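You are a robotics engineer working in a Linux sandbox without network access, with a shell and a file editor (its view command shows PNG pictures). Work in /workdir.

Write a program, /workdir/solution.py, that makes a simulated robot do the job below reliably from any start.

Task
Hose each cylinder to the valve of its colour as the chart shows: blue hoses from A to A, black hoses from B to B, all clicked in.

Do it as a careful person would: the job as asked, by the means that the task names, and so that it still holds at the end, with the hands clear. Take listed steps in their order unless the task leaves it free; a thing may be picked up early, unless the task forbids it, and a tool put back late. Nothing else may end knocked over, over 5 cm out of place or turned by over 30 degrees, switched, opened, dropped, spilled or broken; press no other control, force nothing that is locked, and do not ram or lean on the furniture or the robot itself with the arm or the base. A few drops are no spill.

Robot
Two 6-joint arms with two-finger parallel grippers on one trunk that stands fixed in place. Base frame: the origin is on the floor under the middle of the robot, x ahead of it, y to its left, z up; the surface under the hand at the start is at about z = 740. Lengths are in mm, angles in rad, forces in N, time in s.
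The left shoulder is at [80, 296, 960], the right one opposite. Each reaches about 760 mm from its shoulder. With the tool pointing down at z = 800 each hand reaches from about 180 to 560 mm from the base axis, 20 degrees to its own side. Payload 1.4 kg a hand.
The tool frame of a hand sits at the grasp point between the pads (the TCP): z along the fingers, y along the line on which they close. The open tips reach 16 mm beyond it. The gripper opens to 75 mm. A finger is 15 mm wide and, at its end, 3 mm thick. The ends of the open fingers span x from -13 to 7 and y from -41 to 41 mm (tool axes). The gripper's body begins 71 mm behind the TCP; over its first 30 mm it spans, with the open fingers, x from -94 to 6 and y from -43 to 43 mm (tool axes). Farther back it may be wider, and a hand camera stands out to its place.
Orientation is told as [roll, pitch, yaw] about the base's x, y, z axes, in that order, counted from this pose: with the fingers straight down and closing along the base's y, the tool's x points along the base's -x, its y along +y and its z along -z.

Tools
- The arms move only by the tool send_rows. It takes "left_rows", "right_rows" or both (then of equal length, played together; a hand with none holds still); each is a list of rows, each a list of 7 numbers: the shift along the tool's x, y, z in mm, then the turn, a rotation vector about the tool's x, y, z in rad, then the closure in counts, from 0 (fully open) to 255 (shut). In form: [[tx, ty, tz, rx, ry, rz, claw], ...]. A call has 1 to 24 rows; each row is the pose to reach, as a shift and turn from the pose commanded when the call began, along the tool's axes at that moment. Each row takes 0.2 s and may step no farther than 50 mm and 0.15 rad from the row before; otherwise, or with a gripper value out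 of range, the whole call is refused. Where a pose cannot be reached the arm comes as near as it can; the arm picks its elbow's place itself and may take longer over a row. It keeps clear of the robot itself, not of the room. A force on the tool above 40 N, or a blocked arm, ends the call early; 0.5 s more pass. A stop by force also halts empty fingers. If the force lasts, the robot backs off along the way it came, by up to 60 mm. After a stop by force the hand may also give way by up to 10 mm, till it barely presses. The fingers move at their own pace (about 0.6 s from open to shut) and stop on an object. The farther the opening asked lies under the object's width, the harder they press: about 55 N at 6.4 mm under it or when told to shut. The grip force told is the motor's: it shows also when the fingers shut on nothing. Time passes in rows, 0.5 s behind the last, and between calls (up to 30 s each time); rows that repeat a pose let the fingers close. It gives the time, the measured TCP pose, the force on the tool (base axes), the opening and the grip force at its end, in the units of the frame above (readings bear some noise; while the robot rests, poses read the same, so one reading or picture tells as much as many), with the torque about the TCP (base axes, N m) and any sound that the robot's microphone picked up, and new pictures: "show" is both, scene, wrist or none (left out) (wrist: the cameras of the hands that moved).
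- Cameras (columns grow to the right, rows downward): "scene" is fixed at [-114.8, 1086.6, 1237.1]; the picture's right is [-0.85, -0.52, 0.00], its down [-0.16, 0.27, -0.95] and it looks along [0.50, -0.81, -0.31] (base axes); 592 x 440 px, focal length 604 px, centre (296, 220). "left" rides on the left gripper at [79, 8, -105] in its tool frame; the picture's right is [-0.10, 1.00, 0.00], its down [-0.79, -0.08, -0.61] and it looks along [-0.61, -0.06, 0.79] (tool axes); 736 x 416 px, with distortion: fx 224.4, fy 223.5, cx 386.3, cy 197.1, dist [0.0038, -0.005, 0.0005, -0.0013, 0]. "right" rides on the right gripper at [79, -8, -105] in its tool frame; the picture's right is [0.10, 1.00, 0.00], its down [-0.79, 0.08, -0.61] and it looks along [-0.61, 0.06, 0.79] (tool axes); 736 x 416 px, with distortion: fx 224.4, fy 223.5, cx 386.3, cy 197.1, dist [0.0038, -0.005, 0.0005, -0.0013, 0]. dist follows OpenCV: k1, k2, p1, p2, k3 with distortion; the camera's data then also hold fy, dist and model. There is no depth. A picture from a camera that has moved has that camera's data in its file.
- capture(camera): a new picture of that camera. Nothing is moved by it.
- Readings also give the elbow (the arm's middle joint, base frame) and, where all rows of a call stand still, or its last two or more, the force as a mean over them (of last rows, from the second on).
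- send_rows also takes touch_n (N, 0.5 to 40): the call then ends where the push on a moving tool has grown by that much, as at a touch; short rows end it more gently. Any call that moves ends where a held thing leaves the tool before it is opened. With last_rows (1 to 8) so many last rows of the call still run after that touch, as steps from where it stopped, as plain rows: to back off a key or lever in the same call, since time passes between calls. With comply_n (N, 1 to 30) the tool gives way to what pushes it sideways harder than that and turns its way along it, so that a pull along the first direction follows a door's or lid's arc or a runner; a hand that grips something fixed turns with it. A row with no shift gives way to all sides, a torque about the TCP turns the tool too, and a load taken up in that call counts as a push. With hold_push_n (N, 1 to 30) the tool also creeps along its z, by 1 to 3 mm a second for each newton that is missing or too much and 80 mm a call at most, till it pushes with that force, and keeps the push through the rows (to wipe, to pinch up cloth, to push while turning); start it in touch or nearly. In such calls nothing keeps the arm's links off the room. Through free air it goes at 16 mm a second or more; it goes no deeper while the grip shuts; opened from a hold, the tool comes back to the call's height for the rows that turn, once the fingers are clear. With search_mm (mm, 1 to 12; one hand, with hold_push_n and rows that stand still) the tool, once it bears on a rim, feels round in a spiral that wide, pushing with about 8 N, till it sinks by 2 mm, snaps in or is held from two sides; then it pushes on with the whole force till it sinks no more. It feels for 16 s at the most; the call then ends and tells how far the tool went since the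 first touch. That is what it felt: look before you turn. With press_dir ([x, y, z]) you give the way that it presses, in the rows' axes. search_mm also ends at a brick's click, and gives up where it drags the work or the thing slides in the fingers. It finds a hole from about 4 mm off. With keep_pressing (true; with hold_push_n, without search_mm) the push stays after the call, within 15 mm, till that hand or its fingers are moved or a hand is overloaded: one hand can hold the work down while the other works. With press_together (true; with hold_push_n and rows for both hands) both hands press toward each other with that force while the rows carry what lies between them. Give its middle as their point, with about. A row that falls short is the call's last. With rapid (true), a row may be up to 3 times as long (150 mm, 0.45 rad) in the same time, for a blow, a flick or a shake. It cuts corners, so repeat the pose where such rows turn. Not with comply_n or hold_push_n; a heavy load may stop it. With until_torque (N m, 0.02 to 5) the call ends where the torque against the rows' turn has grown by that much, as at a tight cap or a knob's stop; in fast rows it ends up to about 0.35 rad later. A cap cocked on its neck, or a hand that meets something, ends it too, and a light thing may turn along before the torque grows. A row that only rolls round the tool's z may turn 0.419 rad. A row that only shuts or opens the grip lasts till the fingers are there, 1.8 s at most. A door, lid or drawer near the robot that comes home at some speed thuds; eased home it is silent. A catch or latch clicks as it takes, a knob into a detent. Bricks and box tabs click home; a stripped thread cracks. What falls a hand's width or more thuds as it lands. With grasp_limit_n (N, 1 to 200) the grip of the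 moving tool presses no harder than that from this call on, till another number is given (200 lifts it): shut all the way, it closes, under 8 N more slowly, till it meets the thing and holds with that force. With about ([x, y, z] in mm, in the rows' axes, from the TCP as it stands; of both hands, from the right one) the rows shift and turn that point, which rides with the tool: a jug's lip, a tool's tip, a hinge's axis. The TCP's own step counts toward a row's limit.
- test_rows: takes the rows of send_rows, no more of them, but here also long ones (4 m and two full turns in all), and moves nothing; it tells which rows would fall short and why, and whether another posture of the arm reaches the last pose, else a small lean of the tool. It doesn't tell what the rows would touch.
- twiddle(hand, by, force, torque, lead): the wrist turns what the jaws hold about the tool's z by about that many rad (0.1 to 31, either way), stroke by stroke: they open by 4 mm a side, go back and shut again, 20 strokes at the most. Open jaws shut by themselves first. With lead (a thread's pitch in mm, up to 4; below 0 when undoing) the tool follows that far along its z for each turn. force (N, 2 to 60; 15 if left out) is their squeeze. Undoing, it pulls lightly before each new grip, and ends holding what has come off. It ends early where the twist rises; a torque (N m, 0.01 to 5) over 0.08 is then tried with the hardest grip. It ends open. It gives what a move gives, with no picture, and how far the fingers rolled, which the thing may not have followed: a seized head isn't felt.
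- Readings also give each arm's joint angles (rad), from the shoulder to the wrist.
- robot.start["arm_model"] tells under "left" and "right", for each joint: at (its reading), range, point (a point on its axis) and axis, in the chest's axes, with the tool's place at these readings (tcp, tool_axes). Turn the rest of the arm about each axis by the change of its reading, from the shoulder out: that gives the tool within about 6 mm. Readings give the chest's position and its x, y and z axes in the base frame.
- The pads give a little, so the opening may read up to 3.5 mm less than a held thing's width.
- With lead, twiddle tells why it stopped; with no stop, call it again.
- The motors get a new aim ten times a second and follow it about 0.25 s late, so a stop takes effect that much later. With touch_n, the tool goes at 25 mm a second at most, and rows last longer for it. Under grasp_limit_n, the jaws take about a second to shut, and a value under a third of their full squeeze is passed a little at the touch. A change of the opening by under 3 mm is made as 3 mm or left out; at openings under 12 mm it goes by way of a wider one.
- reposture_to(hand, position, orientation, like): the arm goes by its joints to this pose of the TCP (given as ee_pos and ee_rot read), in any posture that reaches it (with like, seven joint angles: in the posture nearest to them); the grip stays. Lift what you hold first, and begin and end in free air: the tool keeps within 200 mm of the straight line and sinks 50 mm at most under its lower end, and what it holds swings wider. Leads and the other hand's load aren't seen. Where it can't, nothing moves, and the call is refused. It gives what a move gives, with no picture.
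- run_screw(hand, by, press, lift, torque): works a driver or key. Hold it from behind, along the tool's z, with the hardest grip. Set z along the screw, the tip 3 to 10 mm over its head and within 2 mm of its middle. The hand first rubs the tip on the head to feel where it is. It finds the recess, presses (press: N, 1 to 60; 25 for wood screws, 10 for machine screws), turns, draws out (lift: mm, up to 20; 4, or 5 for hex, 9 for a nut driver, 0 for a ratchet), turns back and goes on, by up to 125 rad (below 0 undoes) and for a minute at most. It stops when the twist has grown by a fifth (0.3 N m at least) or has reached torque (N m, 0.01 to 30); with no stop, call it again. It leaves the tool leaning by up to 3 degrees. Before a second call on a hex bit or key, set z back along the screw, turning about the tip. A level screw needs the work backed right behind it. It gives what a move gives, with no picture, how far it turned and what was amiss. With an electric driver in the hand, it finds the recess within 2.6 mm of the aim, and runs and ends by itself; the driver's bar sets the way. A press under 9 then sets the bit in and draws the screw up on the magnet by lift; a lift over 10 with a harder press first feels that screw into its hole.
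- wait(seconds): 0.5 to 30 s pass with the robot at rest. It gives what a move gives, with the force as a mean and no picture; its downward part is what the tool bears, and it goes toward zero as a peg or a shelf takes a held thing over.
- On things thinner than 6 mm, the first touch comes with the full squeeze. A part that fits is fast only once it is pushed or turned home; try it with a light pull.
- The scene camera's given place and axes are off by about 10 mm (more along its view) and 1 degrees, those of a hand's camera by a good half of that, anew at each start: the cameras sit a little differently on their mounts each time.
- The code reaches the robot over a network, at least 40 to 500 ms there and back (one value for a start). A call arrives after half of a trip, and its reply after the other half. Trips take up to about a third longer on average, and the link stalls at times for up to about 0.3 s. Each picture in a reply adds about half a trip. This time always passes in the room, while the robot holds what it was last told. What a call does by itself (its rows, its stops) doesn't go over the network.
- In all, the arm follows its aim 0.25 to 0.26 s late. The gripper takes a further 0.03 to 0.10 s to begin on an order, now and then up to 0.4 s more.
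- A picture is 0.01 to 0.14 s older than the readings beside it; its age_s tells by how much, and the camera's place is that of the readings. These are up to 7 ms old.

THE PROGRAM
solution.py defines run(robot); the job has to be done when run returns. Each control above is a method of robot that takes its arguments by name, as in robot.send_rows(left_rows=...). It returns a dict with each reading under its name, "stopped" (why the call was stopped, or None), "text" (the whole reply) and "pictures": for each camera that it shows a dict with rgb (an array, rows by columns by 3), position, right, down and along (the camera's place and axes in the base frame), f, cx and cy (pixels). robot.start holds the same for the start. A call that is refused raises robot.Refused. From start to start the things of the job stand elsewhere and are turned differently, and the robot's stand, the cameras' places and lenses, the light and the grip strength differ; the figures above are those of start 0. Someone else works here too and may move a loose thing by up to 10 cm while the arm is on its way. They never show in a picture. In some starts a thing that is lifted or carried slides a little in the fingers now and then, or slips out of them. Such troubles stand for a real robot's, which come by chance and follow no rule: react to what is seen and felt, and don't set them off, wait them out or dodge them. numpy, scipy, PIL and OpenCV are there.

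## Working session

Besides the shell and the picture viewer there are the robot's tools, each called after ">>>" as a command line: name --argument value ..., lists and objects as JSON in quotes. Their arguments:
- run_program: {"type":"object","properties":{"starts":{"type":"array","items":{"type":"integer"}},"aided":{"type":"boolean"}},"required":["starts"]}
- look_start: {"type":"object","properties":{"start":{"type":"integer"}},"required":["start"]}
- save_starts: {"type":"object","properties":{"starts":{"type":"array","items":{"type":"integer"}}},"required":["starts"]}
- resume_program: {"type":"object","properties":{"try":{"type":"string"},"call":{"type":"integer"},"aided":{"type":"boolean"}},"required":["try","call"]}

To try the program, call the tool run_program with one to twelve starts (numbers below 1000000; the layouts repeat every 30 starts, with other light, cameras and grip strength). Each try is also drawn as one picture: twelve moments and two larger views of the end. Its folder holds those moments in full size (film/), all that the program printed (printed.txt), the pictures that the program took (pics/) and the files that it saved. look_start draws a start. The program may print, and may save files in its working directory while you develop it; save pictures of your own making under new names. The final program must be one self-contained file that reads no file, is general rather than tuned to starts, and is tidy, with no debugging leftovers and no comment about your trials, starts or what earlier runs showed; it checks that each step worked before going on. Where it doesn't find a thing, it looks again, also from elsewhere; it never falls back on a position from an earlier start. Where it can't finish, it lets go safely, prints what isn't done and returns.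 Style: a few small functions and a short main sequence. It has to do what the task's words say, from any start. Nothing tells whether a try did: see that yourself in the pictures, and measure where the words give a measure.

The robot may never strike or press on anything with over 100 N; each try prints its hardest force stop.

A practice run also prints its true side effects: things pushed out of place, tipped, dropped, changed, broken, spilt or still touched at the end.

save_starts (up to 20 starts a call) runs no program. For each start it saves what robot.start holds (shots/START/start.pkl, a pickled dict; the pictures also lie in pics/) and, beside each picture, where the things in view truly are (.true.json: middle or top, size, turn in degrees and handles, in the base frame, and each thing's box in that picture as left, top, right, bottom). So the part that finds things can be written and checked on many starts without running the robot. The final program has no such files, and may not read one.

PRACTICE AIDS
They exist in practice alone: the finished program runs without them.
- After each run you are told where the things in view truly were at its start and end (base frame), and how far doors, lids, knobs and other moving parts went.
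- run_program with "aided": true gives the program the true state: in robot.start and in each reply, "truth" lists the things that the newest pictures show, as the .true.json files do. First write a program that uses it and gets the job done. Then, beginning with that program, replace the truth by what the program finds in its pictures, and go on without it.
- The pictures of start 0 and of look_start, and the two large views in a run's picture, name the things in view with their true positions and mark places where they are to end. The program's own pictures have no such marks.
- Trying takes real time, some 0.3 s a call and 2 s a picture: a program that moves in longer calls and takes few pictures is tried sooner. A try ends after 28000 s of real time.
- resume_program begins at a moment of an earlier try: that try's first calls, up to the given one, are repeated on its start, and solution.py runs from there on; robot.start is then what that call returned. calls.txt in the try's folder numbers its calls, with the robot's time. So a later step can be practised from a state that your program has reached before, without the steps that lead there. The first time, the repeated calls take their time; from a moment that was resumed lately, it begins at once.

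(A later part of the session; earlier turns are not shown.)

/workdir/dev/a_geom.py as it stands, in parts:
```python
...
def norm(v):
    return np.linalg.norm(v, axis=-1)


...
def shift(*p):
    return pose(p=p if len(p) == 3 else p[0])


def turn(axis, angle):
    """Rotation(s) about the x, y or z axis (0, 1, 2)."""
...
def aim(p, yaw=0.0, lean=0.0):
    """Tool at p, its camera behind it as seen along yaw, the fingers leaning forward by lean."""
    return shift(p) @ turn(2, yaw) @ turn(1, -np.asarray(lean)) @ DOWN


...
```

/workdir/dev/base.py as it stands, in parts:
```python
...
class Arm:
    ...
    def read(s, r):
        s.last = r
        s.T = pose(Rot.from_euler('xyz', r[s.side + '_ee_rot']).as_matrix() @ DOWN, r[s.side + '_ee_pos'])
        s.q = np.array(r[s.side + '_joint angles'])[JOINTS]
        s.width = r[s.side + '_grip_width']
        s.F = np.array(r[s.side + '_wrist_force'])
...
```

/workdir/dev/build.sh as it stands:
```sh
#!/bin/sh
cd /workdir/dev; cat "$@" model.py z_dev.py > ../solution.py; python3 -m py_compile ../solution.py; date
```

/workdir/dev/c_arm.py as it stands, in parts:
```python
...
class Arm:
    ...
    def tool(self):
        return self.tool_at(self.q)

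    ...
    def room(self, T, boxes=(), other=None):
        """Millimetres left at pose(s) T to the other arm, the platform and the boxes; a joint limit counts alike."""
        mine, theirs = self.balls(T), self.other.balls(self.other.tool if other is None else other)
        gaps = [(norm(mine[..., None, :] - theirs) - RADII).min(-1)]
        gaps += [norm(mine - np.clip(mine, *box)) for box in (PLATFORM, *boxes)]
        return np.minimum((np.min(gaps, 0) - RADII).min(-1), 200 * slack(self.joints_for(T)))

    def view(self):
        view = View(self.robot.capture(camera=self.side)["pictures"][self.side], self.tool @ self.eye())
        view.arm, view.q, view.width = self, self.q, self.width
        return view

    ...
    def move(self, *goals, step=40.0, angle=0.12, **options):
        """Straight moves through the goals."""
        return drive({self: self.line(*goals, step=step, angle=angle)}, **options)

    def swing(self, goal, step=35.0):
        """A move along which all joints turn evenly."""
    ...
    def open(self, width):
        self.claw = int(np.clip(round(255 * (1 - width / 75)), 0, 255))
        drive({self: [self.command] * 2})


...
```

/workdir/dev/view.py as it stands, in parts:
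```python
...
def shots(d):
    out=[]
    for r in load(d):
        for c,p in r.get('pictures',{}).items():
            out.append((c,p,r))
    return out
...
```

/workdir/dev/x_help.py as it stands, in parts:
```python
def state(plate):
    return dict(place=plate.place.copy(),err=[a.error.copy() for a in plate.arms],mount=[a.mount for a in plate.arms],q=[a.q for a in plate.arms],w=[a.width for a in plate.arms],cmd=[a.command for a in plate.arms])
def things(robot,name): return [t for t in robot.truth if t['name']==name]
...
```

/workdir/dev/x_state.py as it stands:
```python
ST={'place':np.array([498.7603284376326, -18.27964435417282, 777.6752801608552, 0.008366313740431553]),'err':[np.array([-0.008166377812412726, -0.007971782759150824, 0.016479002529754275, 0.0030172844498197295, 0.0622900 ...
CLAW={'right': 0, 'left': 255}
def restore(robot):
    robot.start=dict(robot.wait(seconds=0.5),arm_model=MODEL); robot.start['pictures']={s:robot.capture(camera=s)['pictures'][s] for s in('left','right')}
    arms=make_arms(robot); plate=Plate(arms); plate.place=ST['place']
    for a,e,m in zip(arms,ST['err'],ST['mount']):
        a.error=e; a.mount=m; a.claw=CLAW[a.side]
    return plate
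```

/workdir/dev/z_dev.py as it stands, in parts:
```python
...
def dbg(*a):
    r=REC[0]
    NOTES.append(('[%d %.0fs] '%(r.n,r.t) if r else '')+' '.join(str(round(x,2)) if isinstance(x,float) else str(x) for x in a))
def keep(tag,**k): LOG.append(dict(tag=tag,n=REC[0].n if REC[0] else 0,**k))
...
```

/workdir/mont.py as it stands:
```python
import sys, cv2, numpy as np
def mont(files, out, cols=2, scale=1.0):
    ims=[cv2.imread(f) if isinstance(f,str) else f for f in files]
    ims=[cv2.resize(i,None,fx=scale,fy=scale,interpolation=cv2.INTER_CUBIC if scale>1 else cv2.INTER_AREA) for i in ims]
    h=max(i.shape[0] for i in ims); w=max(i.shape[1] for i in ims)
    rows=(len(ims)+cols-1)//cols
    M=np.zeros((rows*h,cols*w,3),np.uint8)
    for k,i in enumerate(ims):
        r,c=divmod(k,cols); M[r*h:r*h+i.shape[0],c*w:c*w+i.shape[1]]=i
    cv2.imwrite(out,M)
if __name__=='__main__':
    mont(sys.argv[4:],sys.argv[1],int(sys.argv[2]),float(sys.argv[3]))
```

View /workdir/start0/pics/000_scene.png

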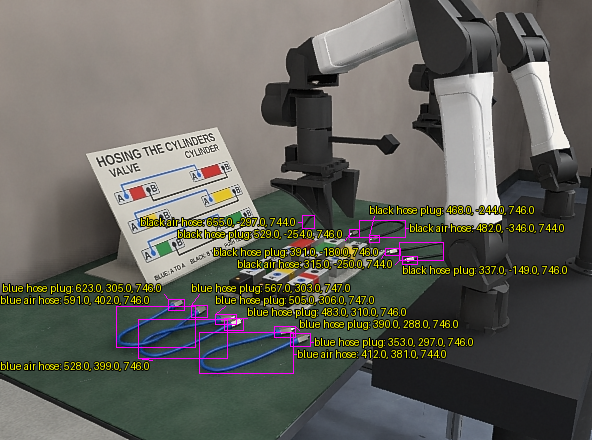

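```bash
cd /workdir/dev; cat view.py t14.py t15.py t16.py restore.py; ls ../runs; ls ../shots | head -50; ls ../v | head -30; cat ../runs/025_start39/notes.txt | cut -c1-220
```

```text
import pickle, cv2, numpy as np, sys, glob
sys.path.insert(0,'/workdir')
from mont import mont
np.set_printoptions(precision=3, suppress=True, linewidth=220)
def load(d):
    L=pickle.load(open(f'/workdir/runs/{d}/log.pkl','rb'))
    for r in L:
        for p in r.get('pictures',{}).values():
            if p['rgb'].ndim!=3: p['rgb']=cv2.imdecode(p['rgb'],1)
    return L
def shots(d):
    out=[]
    for r in load(d):
        for c,p in r.get('pictures',{}).items():
            out.append((c,p,r))
    return out
def bgr(p): return np.ascontiguousarray(p['rgb'][:,:,::-1])
def dbg(*a): print(*a)
def keep(*a,**k): pass
class Rb: pass
def offline_arms(G,L,st):
    rb=Rb(); rb.start=dict(L[0]); rb.start['pictures']={s:dict(right=[1,0,0],down=[0,1,0],along=[0,0,1],position=[0,0,0]) for s in('left','right')}
    arms=[G['Arm'](rb,s) for s in('left','right')]
    for a,e,m,q in zip(arms,st['err'],st['mount'],st['q']): a.error=e; a.mount=m; a.q=q
    arms[0].other,arms[1].other=arms[1],arms[0]
    return arms
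from view import *
# t14.py RUN cols n[:x,y,halfw,scale] ...
import os
if os.path.exists("/workdir/v/m.png"): os.remove("/workdir/v/m.png")
d=sys.argv[1]; S={r['n']:(c,p,r) for c,p,r in shots(d)}
ims=[]
for a in sys.argv[3:]:
    n,*z=a.split(':'); c,p,r=S[int(n)]; im=bgr(p)
    if z:
        x,y,h,k=map(int,z[0].split(',')); im=cv2.resize(im[max(0,y-h):y+h,max(0,x-h):x+h],None,fx=k,fy=k,interpolation=cv2.INTER_CUBIC)
    cv2.putText(im,'%d %s'%(r['n'],c),(5,15),0,0.5,(0,255,255),1); ims.append(im)
mont(ims,'/workdir/v/m.png',int(sys.argv[2]))
from view import *
G={}
for f in('a_geom','b_kin','c_arm','d_plate'): exec(open(f+'.py').read(),G)
globals().update(G)
def looks(d,tags):
    L=load(d); out=[]
    for i,r in enumerate(L):
        if r.get('tag')=='look' and r['what'] in tags:
            c=L[i+1]; side=r['side']; k=0 if side=='left' else 1
            arm=offline_arms(G,L,r['st'])[k]; arm.q=r['st']['q'][k]
            v=View(c['pictures'][side],arm.tool@arm.eye()); v.arm=arm; v.truth=c.get('truth'); v.n=c['n']; v.what=r['what']; v.place=r['st']['place']; v.width=r['st']['w'][k]
            out.append(v)
    return out
if __name__=='__main__':
    ims=[]
    for s in sys.argv[2:]:
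        for v in looks('016_start'+s,[sys.argv[1]]):
            if sys.argv[1]=='survey':
                top=v.sample(plane(200,1.0)+[*v.T[:2,3]*[1,0.9],746])
            else: top=v.sample(plane(100,0.5)+[*v.arm.tool[:2,3],746])
            ims.append(np.uint8(top[::-1,::-1,::-1]))
    mont(ims,'/workdir/v/m.png',4)
from t15 import *
import time
exec(open('e_plugs.py').read(),G); globals().update(G)
for s in sys.argv[1:]:
    print('==',s)
    for v in looks('016_start'+s,['survey','pre90','pre30']):
        col='blue' if v.arm.side=='left' else 'black'; sg=v.arm.sign
        t0=time.time(); F=lying_plugs(v,col,v.T[:2,3],200 if v.what=='survey' else 120,0.25); dt=time.time()-t0
        tr=[t for t in v.truth if t['name']==col+' hose plug' and t['centre'][2]<750]
        hd=np.radians([t['yaw']-sg*90 for t in tr]); P=np.array([t['centre'][:2] for t in tr])+10*np.c_[np.cos(hd),np.sin(hd)]
        o=[]
        for f in F:
            i=norm(P-f[:2]).argmin()
            if norm(P[i]-f[:2])>12: o.append('X%.2f%s'%(f[3],f[:2].round())); continue
            r=refine_lying(v,col,f); o.append('%.2f(%.1f %.1f %.0f)'%(f[3],*(r[:2]-P[i]),np.degrees(wrap(r[2]-hd[i]))))
        print(v.what[:5],col,'%.1fs'%dt,*o)
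# usage: restore.py RUN CALL  -> x_state.py with the last state kept up to that call
from view import *
d,n=sys.argv[1],int(sys.argv[2]); L=load(d)
st=[r for r in L if 'st' in r and r['n']<=n][-1]['st']
def lit(v):
    if isinstance(v,np.ndarray): return 'np.array(%r)'%v.tolist()
    if isinstance(v,(list,tuple)): return '['+','.join(map(lit,v))+']'
    if isinstance(v,dict): return '{'+','.join('%r:%s'%(k,lit(x)) for k,x in v.items())+'}'
    if isinstance(v,np.generic): return repr(v.item())
    return repr(v)
claw={}
for r in L:
    if r.get('call')=='send_rows' and r['n']<=n:
        for s in('left','right'):
            if s+'_rows' in r['kw']: claw[s]=r['kw'][s+'_rows'][-1][6]
open('x_state.py','w').write('ST=%s\nCLAW=%r\n'%(lit(st),claw)+'''
def restore(robot):
    robot.start=dict(robot.wait(seconds=0.5),arm_model=MODEL); robot.start['pictures']={s:robot.capture(camera=s)['pictures'][s] for s in('left','right')}
    arms=make_arms(robot); plate=Plate(arms); plate.place=ST['place']
    for a,e,m in zip(arms,ST['err'],ST['mount']):
        a.error=e; a.mount=m; a.claw=CLAW[a.side]
    for a,c in zip(arms,ST.get('cmd',[])): a.command=c
    return plate
''')
003_start13
004_start2
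005_start13
005_start17
006_start2
007_start10
008_start10
009_start10
010_start10
011_start10
011_start11
012_start10
013_start10
014_start17
014_start3
015_start17
016_start32
016_start36
016_start39
016_start43
016_start47
016_start57
017_start39
018_start39
019_start39
020_start39
021_start39
022_start39
023_start39
024_start39
025_start39
0
1
10
11
12
13
14
15
16
17
18
19
2
20
21
22
23
24
25
26
27
28
29
3
4
5
6
7
8
9
a.png
b.png
c.png
m.png
[7 170s] pulse 30 grip [ 2.7 -1.1 17.1] F [-0.  -1.3  5.9] 13.5 58.3 lean 49.9 truth [502.0, 92.0, 793.0] tilt 10
[11 176s] pulse 26 grip [ 0.4  0.9 16.5] F [-0.1  0.1  7.3] 13.5 58.4 lean 52.8 truth [501.0, 93.0, 792.0] tilt 7
[15 183s] pulse 26 grip [ 0.3  0.  15.5] F [-1.8 -0.9  8.1] 13.5 58.6 lean 55.0 truth [501.0, 94.0, 792.0] tilt 5
[18 190s]   >> heard: snap
[19 190s] pulse 26 grip [-1.   1.  12.4] F [1.  0.7 4.5] 13.5 57.8 lean 56.1 truth [501.0, 94.0, 788.0] tilt 4
[21 193s] zero grip [ 0.7  0.8 14.3] F [ 0.1 -1.1 -0.2] 13.5 57.9 lean 56.6 truth [501.0, 94.0, 788.0] tilt 4
[23 195s] pull 5 grip [ 1.   1.4 15.7] F [ 1.  -0.9 -4.8] 13.5 57.5 lean 57.0 truth [501.0, 94.0, 788.0] tilt 4
[25 197s] pull 10 grip [ 3.2  0.2 17.4] F [-0.3  1.4 -9.3] 13.5 58.7 lean 57.2 truth [501.0, 94.0, 788.0] tilt 4
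[26 199s]   >> stopped in row 5 (left hand): the arm was blocked; the commanded pose is now the measured one
[27 199s] pull 14 grip [ 1.   0.3 15.7] F [-0.2 -0.2  0.2] 13.5 58.1 lean 57.1 truth [501.0, 94.0, 789.0] tilt 3
Traceback (most recent call last):
  File "solution.py", line 657, in run
    try: _run(REC[0])
         ~~~~^^^^^^^^
  File "solution.py", line 624, in run
    go(qT(T,[0,0,0]),6); say('zero')
    ~~^^^^^^^^^^^^^^^^^
  File "solution.py", line 608, in go
    def go(q,n=6,**k): play(list(np.linspace(last[0],q,n+1)[1:])+[q],**k)
                       ~~~~^^^^^^^^^^^^^^^^^^^^^^^^^^^^^^^^^^^^^^^^^^^^^^
  File "solution.py", line 607, in play
    def play(Q,**k): drive({L:list(frames(L.base,np.array(Q))[-1])},**k); last[0]=Q[-1]
                     ~~~~~^^^^^^^^^^^^^^^^^^^^^^^^^^^^^^^^^^^^^^^^^^^^^^
  File "solution.py", line 288, in drive
    reply = next(iter(plan)).robot.send_rows(**rows, **options)
  File "solution.py", line 647, in f
    r=getattr(s.r,name)(**kw); s.n+=1; s.t=r.get('t',s.t)
Refused: row 1 steps farther than a row can; nothing moved

cpu 0
```

```bash
cd /workdir/dev; python3 restore.py 018_start39 24; python3 - <<'E'
exec(open('x_state.py').read().split('def restore')[0].replace('np.array','list'))
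print(ST['place'],CLAW)
E
cat ../runs/018_start39/notes.txt | cut -c1-200 | tail -8; cat ../shots/9/pics/000_scene.true.json 2>/dev/null | head -c 1200; ls ../shots/9 ../shots/9/pics; cat e9.py
```

```text
[498.7603284376326, -18.27964435417282, 777.6752801608552, 0.008366313740431553] {'left': 255, 'right': 0}
[7 98s] [[272.5   197.     -1.702   0.803]] [272.843 196.891  -1.695]
[16 107s] at [273.6 214.9 755.9] intool [ 2.6 -1.  13. ] tilt 90 F [-2.1  5.   5.9] 27.8 0.1 lean 30.23
[18 109s] held [274.3 214.9 755.9] intool [ 3.6  0.6 13.6] tilt 90 F [-0.9  1.7  4.1] 13.5 57.8 lean 30.34
[22 117s] up [317.7  81.8 879.7] intool [ 8.   1.3 12.4] tilt 32 F [ 0.1  0.1 -0.3] 13.5 58.1 lean 27.97
[22 117s] obs [317.555 -78.217 879.71    2.32    1.2   160.      1.57    0.   ] 20.89
cpu 1
{"time_s": 0.0, "things": [{"name": "blue air hose", "centre": [323.0, 293.0, 744.0], "corners": [[344.0, 208.0, 746.0], [352.0, 350.0, 743.0], [308.0, 357.0, 743.0], [282.0, 216.0, 746.0]], "top_z": 746.0, "box": [215, 302, 270, 358]}, {"name": "blue hose plug", "centre": [280.0, 200.0, 746.0], "size": [15.0, 13.0, 38.0], "yaw": -7.0, "tilt": 90, "foot_top_z": [740.0, 753.0], "box": [268, 310, 280, 322]}, {"name": "blue hose plug", "centre": [342.0, 192.0, 746.0], "size": [15.0, 13.0, 38.0], "yaw": -7.0, "tilt": 90, "foot_top_z": [740.0, 753.0], "box": [253, 292, 264, 304]}, {"name": "blue air hose", "centre": [495.0, 290.0, 744.0], "corners": [[466.0, 207.0, 746.0], [528.0, 209.0, 746.0], [516.0, 350.0, 743.0], [471.0, 350.0, 743.0]], "top_z": 746.0, "box": [169, 258, 221, 314]}, {"name": "blue hose plug", "centre": [467.0, 191.0, 746.0], "size": [15.0, 13.0, 38.0], "yaw": 1.0, "tilt": 90, "foot_top_z": [740.0, 753.0], "box": [218, 262, 229, 274]}, {"name": "blue hose plug", "centre": [529.0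, 192.0, 746.0], "size": [15.0, 13.0, 38.0], "yaw": 1.0, "tilt": 90, "foot_top_z": [740.0, 753.0], "box": [201, 248, 212, 260]}, {"name": "blue air hose", "centre": [619.0, 297.0, 744.0], "cor../shots/9:
pics
start.pkl

../shots/9/pics:
000_left.json
000_left.png
000_left.true.json
000_right.json
000_right.png
000_right.true.json
000_scene.json
000_scene.png
000_scene.true.json
AL=np.radians(54)
def take(plate,Q,col,guess):
    robot=Q.robot; Q.open(36)
    h=Q.heading(guess); d=np.array([np.cos(h),np.sin(h),0])
    Q.swing(aim(guess-90*d+[0,0,130],h,0.6))
    Q.move(aim(guess-45*d+[0,0,50],h,0.6)); look(plate,Q,col,'far')
    c=nearest(robot,col,guess)
    for dh in(0.5,-0.5):
        dd=np.array([np.cos(h+dh),np.sin(h+dh),0])
        Q.move(aim(c-40*dd+[0,0,35],h+dh,0.7)); look(plate,Q,col,'side')
    c=nearest(robot,col,c)
    G=aim(c-7*d+[0,0,8],h,AL-0.05)
    Q.move(shift(-35*d)@G); Q.settle(shift(-35*d)@G); look(plate,Q,col,'near')
    Q.move(G,step=15); Q.settle(G); look(plate,Q,col,'at')
    Q.open(0); look(plate,Q,col,'held')
    return h
def run(robot):
    L,R=arms=make_arms(robot)
    plate=learn_plate(arms)
    keep('cal',st=state(plate))
    for P,Q,col in((L,R,'blue'),):
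        s=P.sign
        P.open(30); P.view()
        t=sorted(things(robot,col+' hose plug'),key=lambda t:t['centre'][0])[1]
        hd=np.radians(t['yaw']-s*90); d=np.array([np.cos(hd),np.sin(hd),0]); c=np.array(t['centre'])
        G=aim([*(c-8*d)[:2],755.3],wrap(hd+np.pi),AL-np.pi/2); dbg('q',P.joints_for(G))
        P.swing(shift(0,0,80)@G); P.move(shift(0,0,25)@G); P.settle(shift(0,0,25)@G); look(plate,P,col,'pre')
        P.move(G,step=12); P.settle(G); look(plate,P,col,'at'); dbg(P.force)
        robot.capture(camera='scene')
        P.open(0); look(plate,P,col,'held')
        P.move(shift(0,0,220)@G,step=25); look(plate,P,col,'lifted')
        c=np.array([plate.place[0]-150,0,0]); hp=P.heading(c)
        dp=np.array([np.cos(hp),np.sin(hp),0])
        P.swing(aim(c-80*dp+[0,0,1000],hp,0.2),step=25)
        for lean,z in((0.2,1000),(0.55,970),(0.9,940),(0.55,970)):
            P.move(aim(c-80*dp+[0,0,z],hp,lean),step=15,angle=0.06); robot.wait(seconds=2); look(plate,P,col,'present');robot.capture(camera='scene'); tell(robot,col)
        g=min((np.array(t['centre']) for t in things(robot,col+' hose plug') if t['centre'][2]>750),key=lambda c:c[2])
        P.move(shift(0,0,759-g[2]-2)@P.tool,step=6); look(plate,P,col,'stand2')
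        g[2]=759
        hq=take(plate,Q,col,nearest(robot,col,g))
        robot.capture(camera='scene')
        drive({Q:Q.line(shift(0,0,100)@Q.tool,step=20)})
        pv,pc=apply(plate.T,PORTS[[8,6]])
        A=aim(pv+[0,20,110],L.heading(pv),AL); B=aim(pc+[0,-30,110],R.heading(pc),AL)
        drive({L:L.line(A,step=20),R:R.line(B,step=20)})
        look(plate,L,col,'over'); look(plate,R,col,'over'); robot.capture(camera='scene')
        for arm,p in((L,pv),(R,pc)):
            h=arm.heading(p); d=np.array([np.cos(h),np.sin(h),0])
            T=aim(p-8*d+[0,0,45],h,AL); arm.move(T,step=20); arm.settle(T)
            look(plate,L,col,'above'); look(plate,R,col,'above'); robot.capture(camera='scene')
        keep('end',st=state(plate))
```

```bash
cd /workdir/dev; cat > e19.py <<'E'
def run(robot):
    plate=restore(robot); L,R=plate.arms
    def say(tag):
        keep('look',st=state(plate),what=tag,side='right'); R.view()
        p=L.tool[:3,3]
        ts=sorted(things(robot,'blue hose plug'),key=lambda t:norm(np.array(t['centre'])-p))[:2]
        h=min(things(robot,'blue air hose'),key=lambda t:-t['top_z'],default=None)
        dbg(tag,p.round(),[(t['centre'],t.get('yaw'),t['tilt']) for t in ts],h and np.array(h['corners']).astype(int).tolist())
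    R.swing(aim([330,-230,850],1.57,0.9))
    for yaw,lean,roll in((-0.8,1.05,0),(0,1.05,0),(0,0.5,0.5),(-1.5,0.3,0),(-1.5,-0.3,0),(0,0,0)):
        def T(z): return shift(350,110,z)@turn(2,yaw)@turn(0,roll)@aim([0,0,0],0,lean)
        L.move(T(1040),step=25,angle=0.08); robot.wait(seconds=3)
        for z in(1040,990,940,890,840,800):
            if L.room(T(z),plate.boxes)<3: dbg('no room',z); break
            L.move(T(z),step=10); robot.wait(seconds=1); say('%.1f %.1f %.1f %d'%(yaw,lean,roll,z))
        L.move(T(1040),step=25)
E
./build.sh a_geom.py b_kin.py c_arm.py d_plate.py e_plugs.py x_help.py x_state.py e19.py
```

```text
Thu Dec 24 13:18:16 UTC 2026
```

>>> resume_program --try "018_start39" --call 75 --aided true

```text
start 39: the program ran to its end; ended at 232 s after 67 calls; force stops 0; side effects: air blue hose0 a is still touched; picture: runs/026_start39/film.png
truly, at the start (base frame, mm): blue air hose middle [323.0, 293.0, 744.0]; blue hose plug middle [280.0, 200.0, 746.0], turned -7.0 degrees; blue hose plug middle [342.0, 192.0, 746.0], turned -7.0 degrees; blue air hose middle [495.0, 290.0, 744.0]; blue hose plug middle [467.0, 191.0, 746.0], turned 1.0 degrees; blue hose plug middle [529.0, 192.0, 746.0], turned 1.0 degrees; blue air hose middle [619.0, 297.0, 744.0]; blue hose plug middle [609.0, 195.0, 746.0], turned 12.0 degrees; blue hose plug middle [670.0, 207.0, 746.0], turned 12.0 degrees; black air hose middle [390.0, -435.0, 744.0]; black hose plug middle [363.0, -335.0, 746.0], turned -3.0 degrees; black hose plug middle [425.0, -338.0, 746.0], turned -3.0 degrees; black air hose middle [469.0, -355.0, 744.0]; black hose plug middle [439.0, -256.0, 746.0], turned 0.0 degrees; black hose plug middle [501.0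, -257.0, 746.0], turned 0.0 degrees; black air hose middle [632.0, -377.0, 744.0]
truly, at the end (base frame, mm): blue air hose middle [382.0, -3.0, 975.0]; blue hose plug middle [346.0, 105.0, 1019.0], turned -153.0 degrees; blue hose plug middle [356.0, 3.0, 828.0], turned -81.0 degrees; blue air hose middle [495.0, 290.0, 744.0]; blue hose plug middle [467.0, 191.0, 746.0], turned 1.0 degrees; blue hose plug middle [529.0, 192.0, 746.0], turned 1.0 degrees; blue air hose middle [619.0, 297.0, 744.0]; blue hose plug middle [609.0, 195.0, 746.0], turned 12.0 degrees; blue hose plug middle [670.0, 207.0, 746.0], turned 12.0 degrees; black air hose middle [390.0, -435.0, 744.0]; black hose plug middle [363.0, -335.0, 746.0], turned -3.0 degrees; black hose plug middle [425.0, -338.0, 746.0], turned -3.0 degrees; black air hose middle [469.0, -355.0, 744.0]; black hose plug middle [439.0, -256.0, 746.0], turned 0.0 degrees; black hose plug middle [501.0, -257.0, 746.0], turned 0.0 degrees; black air hose middle [632.0, -377.0, 744.0]
```

```bash
cd /workdir/dev; cat ../runs/026_start39/notes.txt | sed 's/\.0\([],]\)/\1/g' | cut -c1-230; python3 t14.py 026_start39 3 $(python3 - <<'E'
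from view import *
print(*[r['n'] for c,p,r in shots('026_start39')][2:20:2])
E
)
```

```text
[9 137s] -0.8 1.1 0.0 1040 [ 348.  111. 1032.] [([356, 98, 1022], -136, 1), ([317, 45, 928], -130, 15)] [[286, 0, 1085], [356, 98, 1038], [356, 98, 1038], [285, 0, 1078]]
[12 141s] -0.8 1.1 0.0 990 [349. 110. 987.] [([357, 97, 976], -136, 1), ([319, 47, 882], -131, 16)] [[284, 1, 1038], [358, 97, 993], [358, 97, 993], [284, 1, 1038]]
[15 145s] -0.8 1.1 0.0 940 [349. 111. 937.] [([358, 98, 927], -136, 1), ([317, 46, 832], -131, 15)] [[284, 2, 989], [358, 98, 943], [358, 98, 943], [284, 2, 982]]
[18 149s] -0.8 1.1 0.0 890 [350. 111. 888.] [([359, 98, 877], -136, 1), ([318, 46, 782], -132, 15)] [[285, 2, 940], [359, 98, 894], [359, 98, 894], [285, 2, 933]]
[18 149s] no room 840
[24 160s] 0.0 1.1 0.0 1040 [ 349.  111. 1036.] [([361, 105, 1025], -91, 1), ([366, 39, 929], -87, 15)] [[372, -16, 1086], [372, -16, 1086], [361, 106, 1042], [361, 106, 1042]]
[27 164s] 0.0 1.1 0.0 990 [349. 111. 988.] [([361, 105, 977], -91, 1), ([367, 39, 881], -87, 15)] [[373, -17, 1038], [373, -17, 1038], [361, 105, 994], [361, 105, 994]]
[30 168s] 0.0 1.1 0.0 940 [349. 111. 939.] [([362, 105, 928], -91, 1), ([367, 43, 833], -87, 16)] [[373, -16, 989], [373, -16, 989], [362, 105, 945], [362, 105, 945]]
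[33 172s] 0.0 1.1 0.0 890 [349. 111. 889.] [([362, 105, 878], -91, 1), ([368, 38, 782], -87, 15)] [[374, -17, 939], [374, -17, 939], [362, 105, 895], [362, 105, 895]]
[36 176s] 0.0 1.1 0.0 840 [351. 111. 838.] [([364, 105, 827], -91, 1), ([369, 39, 758], -88, 15)] [[374, -9, 904], [374, -9, 911], [364, 105, 844], [364, 105, 844]]
[36 176s] no room 800
[39 186s] no room 1040
[45 198s] -1.5 0.3 0.0 1040 [ 350.  110. 1039.] [([351, 103, 1024], -176, 44), ([305, 19, 858], -118, 18)] [[326, -51, 1032], [351, 92, 1037], [351, 92, 1037], [308, -49, 995]]
[48 201s] -1.5 0.3 0.0 990 [351. 110. 988.] [([352, 104, 972], -176, 44), ([305, 19, 858], -118, 18)] [[331, -49, 1027], [353, 93, 985], [353, 93, 985], [308, -51, 994]]
[51 205s] -1.5 0.3 0.0 940 [352. 111. 942.] [([353, 105, 927], -176, 44), ([307, 20, 761], -118, 18)] [[329, -50, 935], [354, 94, 939], [354, 94, 939], [311, -48, 898]]
[54 209s] -1.5 0.3 0.0 890 [352. 111. 891.] [([354, 105, 876], -176, 44), ([306, 20, 758], -135, 20)] [[326, -47, 928], [355, 94, 889], [355, 94, 889], [302, -48, 895]]
[57 213s] -1.5 0.3 0.0 840 [352. 111. 841.] [([355, 106, 826], -176, 44), ([306, 20, 758], -142, 20)] [[346, -28, 922], [356, 94, 839], [356, 94, 839], [306, -37, 892]]
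[60 217s] -1.5 0.3 0.0 800 [353. 111. 802.] [([356, 106, 786], -176, 44), ([308, 20, 758], -144, 19)] [[324, -25, 881], [379, -4, 901], [357, 94, 799], [309, 15, 774]]
[62 221s]   >> left hand out of reach, approached as far as the arm can: row 3 (row 3: joint 4 at its end (1 is at the shoulder); short by 1.0 mm and 0.07 rad)
[63 225s] no room 1040
[64 226s]   >> left hand out of reach, approached as far as the arm can: row 1 (row 1: joint 4 at its end (1 is at the shoulder); short by 1.0 mm and 0.105 rad)
[65 227s]   >> left hand out of reach, approached as far as the arm can: row 4 (row 4: joint 4 at its end (1 is at the shoulder); short by 3.0 mm and 0.087 rad)
[66 231s] no room 1040
[67 232s]   >> left hand out of reach, approached as far as the arm can: row 2 (row 2: joint 4 at its end (1 is at the shoulder); short by 2.0 mm and 0.052 rad)
cpu 1
```

View /workdir/runs/026_start39/film.png

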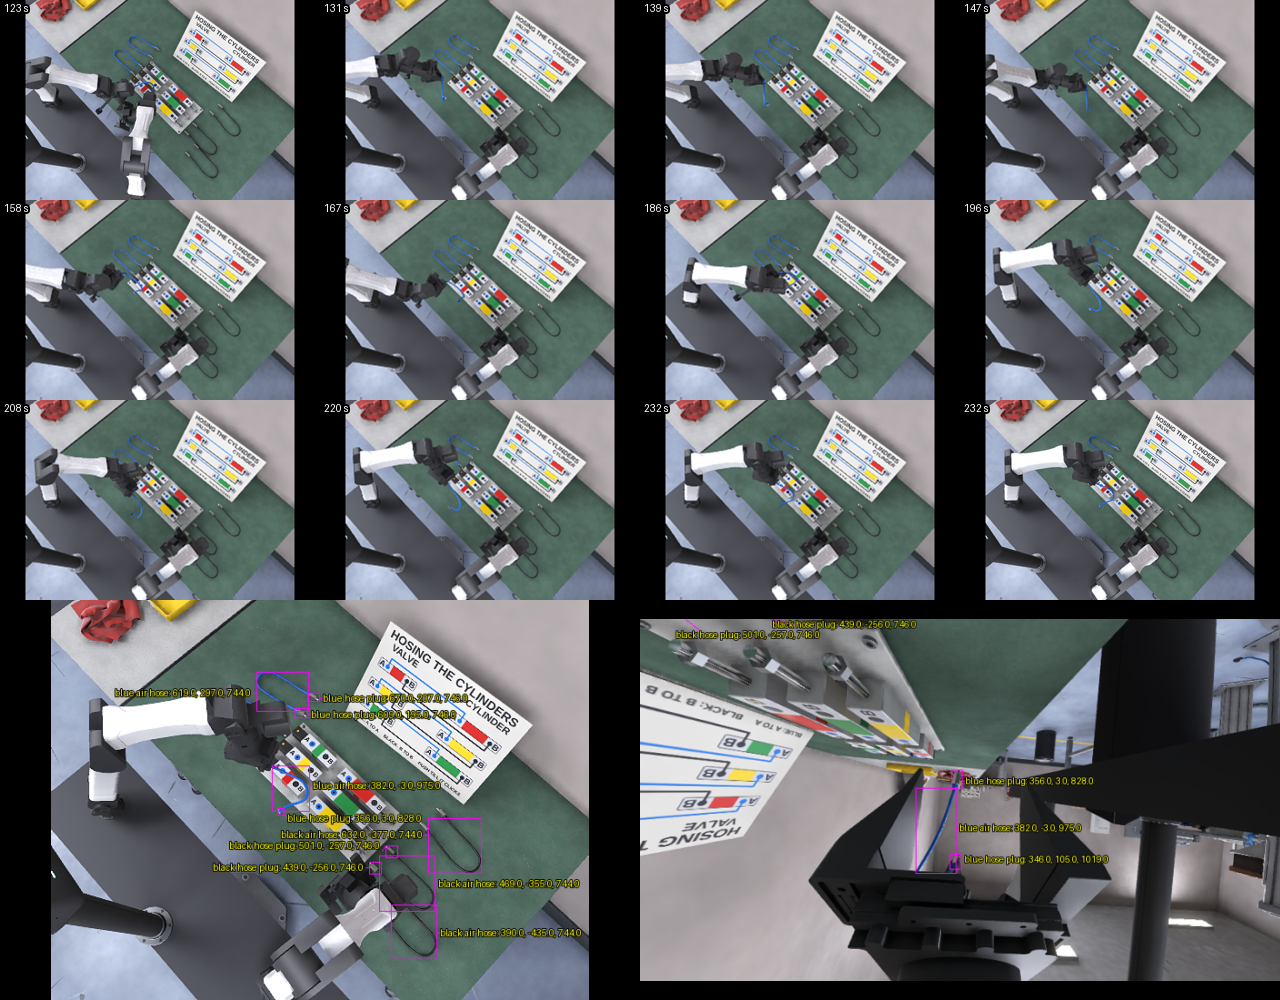

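```bash
cd /workdir/dev; grep -n "search_mm\|hold_push" *.py | cut -c1-220; grep -h ">>" ../runs/0*/notes.txt | sed 's/^\[[^]]*\]//' | cut -c1-200 | sed 's/[0-9.]\+/N/g' | sort | uniq -c | sort -rn | head -30; cat e15.py e16.py
```

```text
e10.py:12:    drive({L:[L.command]*8},hold_push_n=20,press_dir=list(map(float,down))); L.command=L.read; say('push'); R.view(); robot.capture(camera='scene')
    435    >> right hand would fall short: row N (row N: the arm would meet the other arm; short by N mm and N rad; another posture of the arm reaches the last pose)
     34    >> every row is in reach
     14    >> stops so far: N
     11    >> right hand out of reach, approached as far as the arm can: row N (row N: the arm would meet the other arm; short by N mm and N rad)
      7    >> right hand would fall short: row N, N (row N: the arm would meet the robot's body; short by N mm and N rad; another posture of the arm reaches the last pose)
      7    >> left hand would fall short: row N, N (row N: the arm would meet the robot's body; short by N mm and N rad; no clear posture reaches the last pose from here; it does with the tool turned 
      7    >> left hand out of reach, approached as far as the arm can: row N (row N: the arm would meet the robot's body; short by N mm and N rad)
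      6    >> left hand would fall short: row N, N (row N: the arm would meet the robot's body; short by N mm and N rad; no clear posture reaches the last pose from here; it does with the tool turned b
      6    >> left hand would fall short: row N, N (row N: the arm would meet the robot's body; short by N mm and N rad; another posture of the arm reaches the last pose)
      5    >> left hand out of reach, approached as far as the arm can: row N (row N: joint N at its end (N is at the shoulder); short by N mm and N rad)
      4    >> stops so far: N | stopped in row N (left hand): the arm was blocked; the commanded pose is now the measured one
      3    >> stopped in row N (left hand): the force on the tool changed by as much as was asked; the commanded pose now lies on the row's line, as far along as the tool got
      3    >> right hand would fall short: row N, N (row N: the arm would meet the robot's body; short by N mm and N rad; no clear posture reaches the last pose from here; it does with the tool turned b
      3    >> right hand would fall short: row N, N (row N: the arm would meet the robot's body; short by N mm and N rad; no clear posture reaches the last pose from here; it does with the tool turned 
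      3    >> right hand out of reach, approached as far as the arm can: row N (row N: the arm would meet the robot's body; short by N mm and N rad)
      2    >> right hand out of reach, approached as far as the arm can: row N (row N: joint N at its end (N is at the shoulder); short by N mm and N rad)
      1    >> stopped in row N (right hand): the force on the tool changed by as much as was asked; the commanded pose now lies on the row's line, as far along as the tool got
      1    >> stopped in row N (left hand): the arm was blocked; the commanded pose is now the measured one
      1    >> right hand would fall short: row N, N, N, N (row N: the arm would meet the other arm; short by N mm and N rad; another posture of the arm reaches the last pose)
      1    >> left hand would fall short: row N, N (row N: the arm would meet the robot's body; short by N mm and N rad; another posture of the arm reaches the last pose) | right hand would fall short
      1    >> heard: snap | stops so far: N | stopped in row N (left hand): the arm was blocked; the commanded pose is now the measured one
      1    >> heard: snap
def run(robot):
    plate=restore(robot); L,R=plate.arms
    p=apply(plate.T,PORTS[4]); yaw=-1.0; Y=shift(p)@turn(2,yaw)
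    tip=np.array([19,0,24.]); grip=np.array([0,0,12.7])
    def say(tag,pic=False):
        s=''
        if pic:
            keep('look',st=state(plate),what=tag,side='left'); L.view()
            t=min(things(robot,'blue hose plug'),key=lambda t:norm(np.array(t['centre'])-L.tool[:3,3])); s='truth %s tilt %s'%(t['centre'],t['tilt'])
        dbg(tag,'tip',apply(inv(Y)@L.tool,tip).round(1),'grip',apply(inv(Y)@L.tool,grip).round(1),'F',(L.force@Y[:3,:3]).round(1),L.width,L.reply['left_grasp_force'],'lean %.1f'%np.degrees(np.arccos(-L.tool[2,2])),s)
    def side():
        keep('look',st=state(plate),what='side',side='right'); R.view()
    def at(x,z,lean,pt=tip): return Y@aim([x,0,z],0,np.radians(lean))@shift(-pt)
    R.move(shift(0,-120,40)@R.tool)
    L.move(shift(0,0,80)@L.tool); L.swing(at(5,130,45),step=20); L.move(at(5,25,45),step=15); L.settle(at(5,25,45)); say('hover',True)
    L.move(at(5,4,45),step=5); L.settle(at(5,4,45),0.4); say('low',True)
    R.swing(observer(R,plate,p+[0,0,5],yaw+np.array([1.3,1.57,1.8]),(0.3,0.45),(130,160,190))); side()
    keep('end',st=state(plate))
    off=inv(L.as_read(L.tool))@L.command
    def press(T,F,**k):
        C=pressed(L,T,Y[:3,:3]@F,tip); drive({L:between(L.command,C,3,0.02)+[C]},**k)
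    for z,f in((2,0),(0,0),(0,2),(0,4)):
        press(at(5,z,45),[0,0,-f]); say('down')
    side()
    for x in range(2,-20,-3):
        press(at(x,0,45),[0,0,-4]); say('sweep %d'%x)
    say('swept',True); side()
    keep('end',st=state(plate))
def run(robot):
    plate=restore(robot); L,R=plate.arms
    p=apply(plate.T,PORTS[4]); yaw=-1.0; Y=shift(p)@turn(2,yaw)
    tip=np.array([19,0,24.]); grip=np.array([0,0,12.7])
    def say(tag,pic=False):
        s=''
        if pic:
            keep('look',st=state(plate),what=tag,side='left'); L.view()
            t=min(things(robot,'blue hose plug'),key=lambda t:norm(np.array(t['centre'])-L.tool[:3,3])); s='truth %s tilt %s'%(t['centre'],t['tilt'])
        dbg(tag,'tip',apply(inv(Y)@L.tool,tip).round(1),'F',(L.force@Y[:3,:3]).round(1),L.width,'lean %.1f'%np.degrees(np.arccos(-L.tool[2,2])),s)
    def at(x,y,z,lean,pt=tip): return Y@aim([x,y,z],0,np.radians(lean))@shift(-pt)
    def qof(T,F=(0,0,0)): return joints(L.base,pressed(L,T,Y[:3,:3]@np.array(F,float),tip))
    def play(Q): drive({L:list(frames(L.base,np.array(Q))[-1])})
    def dither(q,n=10,a=0.010,b=0.002):
        play([q+(-1)**k*A for k,A in enumerate(np.linspace(a,b,n))]+[q])
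    L.move(at(-10,0,6,45))
    for x,y in((0,0),(-1.5,0),(0,-1.5),(1.5,0),(0,1.5)):
        L.move(at(x,y,5,45)); say('plain'); q=qof(at(x,y,5,45)); dbg(((L.q-q)*1000).round(1)); dither(q); say('dithered'); dbg(((L.q-q)*1000).round(1))
        play(np.linspace(q,qof(at(x,y,0,45),[0,0,-4]),6)); say('  press %s %s'%(x,y))
        dither(qof(at(x,y,0,45),[0,0,-4])); say('  wiggled')
        dither(qof(at(x,y,0,45),[0,0,-8])); say('  wiggled 8',True)
        if apply(inv(Y)@L.tool,tip)[2]<-2: break
        play(np.linspace(qof(at(x,y,0,45),[0,0,-8]),q,6))
    R.view()
    keep('end',st=state(plate))
```

```bash
cd /workdir/dev; cat > e20.py <<'E'
def run(robot):
    plate=restore(robot); L,R=plate.arms
    def say(tag):
        keep('look',st=state(plate),what=tag,side='right'); R.view()
        p=L.tool[:3,3]
        ts=sorted(things(robot,'blue hose plug'),key=lambda t:norm(np.array(t['centre'])-p))[:2]
        h=min(things(robot,'blue air hose'),key=lambda t:-t['top_z'],default=None)
        dbg(tag,p.round(),[(t['centre'],t.get('yaw'),t['tilt']) for t in ts],h and np.array(h['corners']).astype(int).tolist())
    L.swing(aim([380,80,980],-1.57,0.26),step=20)
    R.swing(aim([260,-120,830],0.8,0.5))
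    for lean,path in((0.26,((80,940),(80,890),(110,880),(140,870),(170,860),(200,850))),(0.26,((80,940),(80,890),(80,840),(120,820),(160,810),(200,800))),(0.7,((60,900),(60,850),(100,830),(140,810),(180,800)))):
        L.move(aim([380,80,980],-1.57,lean),step=15,angle=0.06); robot.wait(seconds=1)
        for y,z in path:
            L.move(aim([380,y,z],-1.57,lean),step=10); say('%.1f %d %d'%(lean,y,z))
E
./build.sh a_geom.py b_kin.py c_arm.py d_plate.py e_plugs.py x_help.py x_state.py e20.py
```

```text
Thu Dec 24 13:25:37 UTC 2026
```

>>> resume_program --try "018_start39" --call 75 --aided true

```text
start 39: the program ran to its end; ended at 181 s after 45 calls; force stops 0; side effects: air blue hose0 a is still touched; picture: runs/027_start39/film.png
truly, at the start (base frame, mm): blue air hose middle [323.0, 293.0, 744.0]; blue hose plug middle [280.0, 200.0, 746.0], turned -7.0 degrees; blue hose plug middle [342.0, 192.0, 746.0], turned -7.0 degrees; blue air hose middle [495.0, 290.0, 744.0]; blue hose plug middle [467.0, 191.0, 746.0], turned 1.0 degrees; blue hose plug middle [529.0, 192.0, 746.0], turned 1.0 degrees; blue air hose middle [619.0, 297.0, 744.0]; blue hose plug middle [609.0, 195.0, 746.0], turned 12.0 degrees; blue hose plug middle [670.0, 207.0, 746.0], turned 12.0 degrees; black air hose middle [390.0, -435.0, 744.0]; black hose plug middle [363.0, -335.0, 746.0], turned -3.0 degrees; black hose plug middle [425.0, -338.0, 746.0], turned -3.0 degrees; black air hose middle [469.0, -355.0, 744.0]; black hose plug middle [439.0, -256.0, 746.0], turned 0.0 degrees; black hose plug middle [501.0, -257.0, 746.0], turned 0.0 degrees; black air hose middle [632.0, -377.0, 744.0]
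truly, at the end (base frame, mm): blue air hose middle [343.0, 88.0, 855.0]; blue hose plug middle [385.0, 169.0, 787.0], turned 180.0 degrees; blue hose plug middle [332.0, 11.0, 755.0], turned -164.0 degrees; blue air hose middle [495.0, 290.0, 744.0]; blue hose plug middle [467.0, 191.0, 746.0], turned 1.0 degrees; blue hose plug middle [529.0, 192.0, 746.0], turned 1.0 degrees; blue air hose middle [619.0, 297.0, 744.0]; blue hose plug middle [609.0, 195.0, 746.0], turned 12.0 degrees; blue hose plug middle [670.0, 207.0, 746.0], turned 12.0 degrees; black air hose middle [390.0, -435.0, 744.0]; black hose plug middle [363.0, -335.0, 746.0], turned -3.0 degrees; black hose plug middle [425.0, -338.0, 746.0], turned -3.0 degrees; black air hose middle [469.0, -355.0, 744.0]; black hose plug middle [439.0, -256.0, 746.0], turned 0.0 degrees; black hose plug middle [501.0, -257.0, 746.0], turned 0.0 degrees; black air hose middle [632.0, -377.0, 744.0]
```

```bash
cd /workdir/dev; cat ../runs/027_start39/notes.txt | sed 's/\.0\([],]\)/\1/g' | cut -c1-230; python3 t14.py 027_start39 2 $(python3 - <<'E'
from view import *
N=[r['n'] for c,p,r in shots('027_start39')][-17:]
print(*[N[i] for i in (1,3,5,9,11,15)])
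E
)
```

```text
[9 137s] 0.3 80 940 [381.  80. 942.] [([382, 75, 926], -180, 46), ([333, -14, 758], -117, 17)] [[357, -82, 932], [382, 63, 939], [382, 63, 939], [338, -81, 895]]
[11 139s] 0.3 80 890 [381.  80. 891.] [([383, 75, 876], -180, 46), ([331, -15, 758], -137, 19)] [[352, -79, 928], [383, 63, 888], [383, 63, 888], [327, -80, 896]]
[13 141s] 0.3 110 880 [380. 111. 877.] [([382, 105, 862], -180, 46), ([467, 191, 746], 1, 90)] [[346, -50, 928], [382, 93, 874], [382, 93, 874], [326, -45, 893]]
[15 143s] 0.3 140 870 [381. 141. 868.] [([384, 135, 853], -180, 46), ([467, 191, 746], 1, 90)] [[350, -17, 932], [384, 123, 865], [384, 123, 865], [328, -15, 890]]
[17 145s] 0.3 170 860 [381. 170. 858.] [([384, 165, 844], 180, 46), ([467, 191, 746], 1, 90)] [[331, 2, 774], [384, 153, 856], [384, 153, 856], [331, 2, 774]]
[19 146s] 0.3 200 850 [382. 200. 849.] [([386, 194, 835], 180, 46), ([467, 191, 746], 1, 90)] [[333, 8, 772], [386, 182, 847], [386, 182, 847], [333, 8, 772]]
[23 153s] 0.3 80 940 [381.  81. 939.] [([383, 76, 924], -180, 46), ([334, -10, 758], -120, 18)] [[357, -80, 931], [383, 65, 936], [383, 65, 936], [338, -78, 895]]
[25 155s] 0.3 80 890 [382.  80. 891.] [([384, 75, 876], -180, 46), ([333, -11, 758], -137, 20)] [[353, -78, 927], [384, 64, 888], [384, 64, 888], [328, -78, 895]]
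[27 158s] 0.3 80 840 [383.  80. 841.] [([385, 75, 826], -180, 46), ([333, -11, 758], -145, 19)] [[375, -60, 920], [385, 63, 838], [385, 63, 838], [334, -68, 892]]
[29 160s] 0.3 120 820 [381. 121. 817.] [([383, 116, 802], -180, 46), ([467, 191, 746], 1, 90)] [[365, -3, 926], [383, 104, 814], [383, 104, 814], [326, -3, 876]]
[31 162s] 0.3 160 810 [381. 161. 808.] [([384, 155, 793], 180, 46), ([467, 191, 746], 1, 90)] [[330, 12, 771], [384, 144, 805], [384, 144, 805], [323, 37, 869]]
[33 164s] 0.3 200 800 [382. 201. 800.] [([386, 195, 785], 180, 46), ([467, 191, 746], 1, 90)] [[331, 20, 766], [386, 183, 797], [386, 183, 797], [331, 20, 766]]
[37 172s] 0.7 60 900 [381.  61. 901.] [([384, 51, 887], 180, 21), ([331, -6, 767], -147, 16)] [[307, -66, 940], [384, 45, 903], [384, 45, 903], [298, -62, 914]]
[39 175s] 0.7 60 850 [382.  61. 851.] [([385, 50, 837], 180, 21), ([331, -6, 758], -155, 16)] [[307, -55, 926], [385, 45, 853], [385, 45, 853], [297, -50, 901]]
[41 177s] 0.7 100 830 [383. 100. 831.] [([386, 88, 818], 180, 21), ([331, 0, 758], -159, 13)] [[308, -7, 921], [386, 83, 834], [386, 83, 834], [302, -5, 902]]
[43 179s] 0.7 140 810 [384. 141. 811.] [([387, 128, 798], 180, 21), ([467, 191, 746], 1, 90)] [[329, 14, 772], [387, 122, 814], [387, 122, 814], [307, 39, 890]]
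[45 181s] 0.7 180 800 [381. 181. 799.] [([385, 169, 787], 180, 21), ([467, 191, 746], 1, 90)] [[329, 22, 767], [385, 163, 803], [385, 163, 803], [307, 68, 870]]
cpu 1
```

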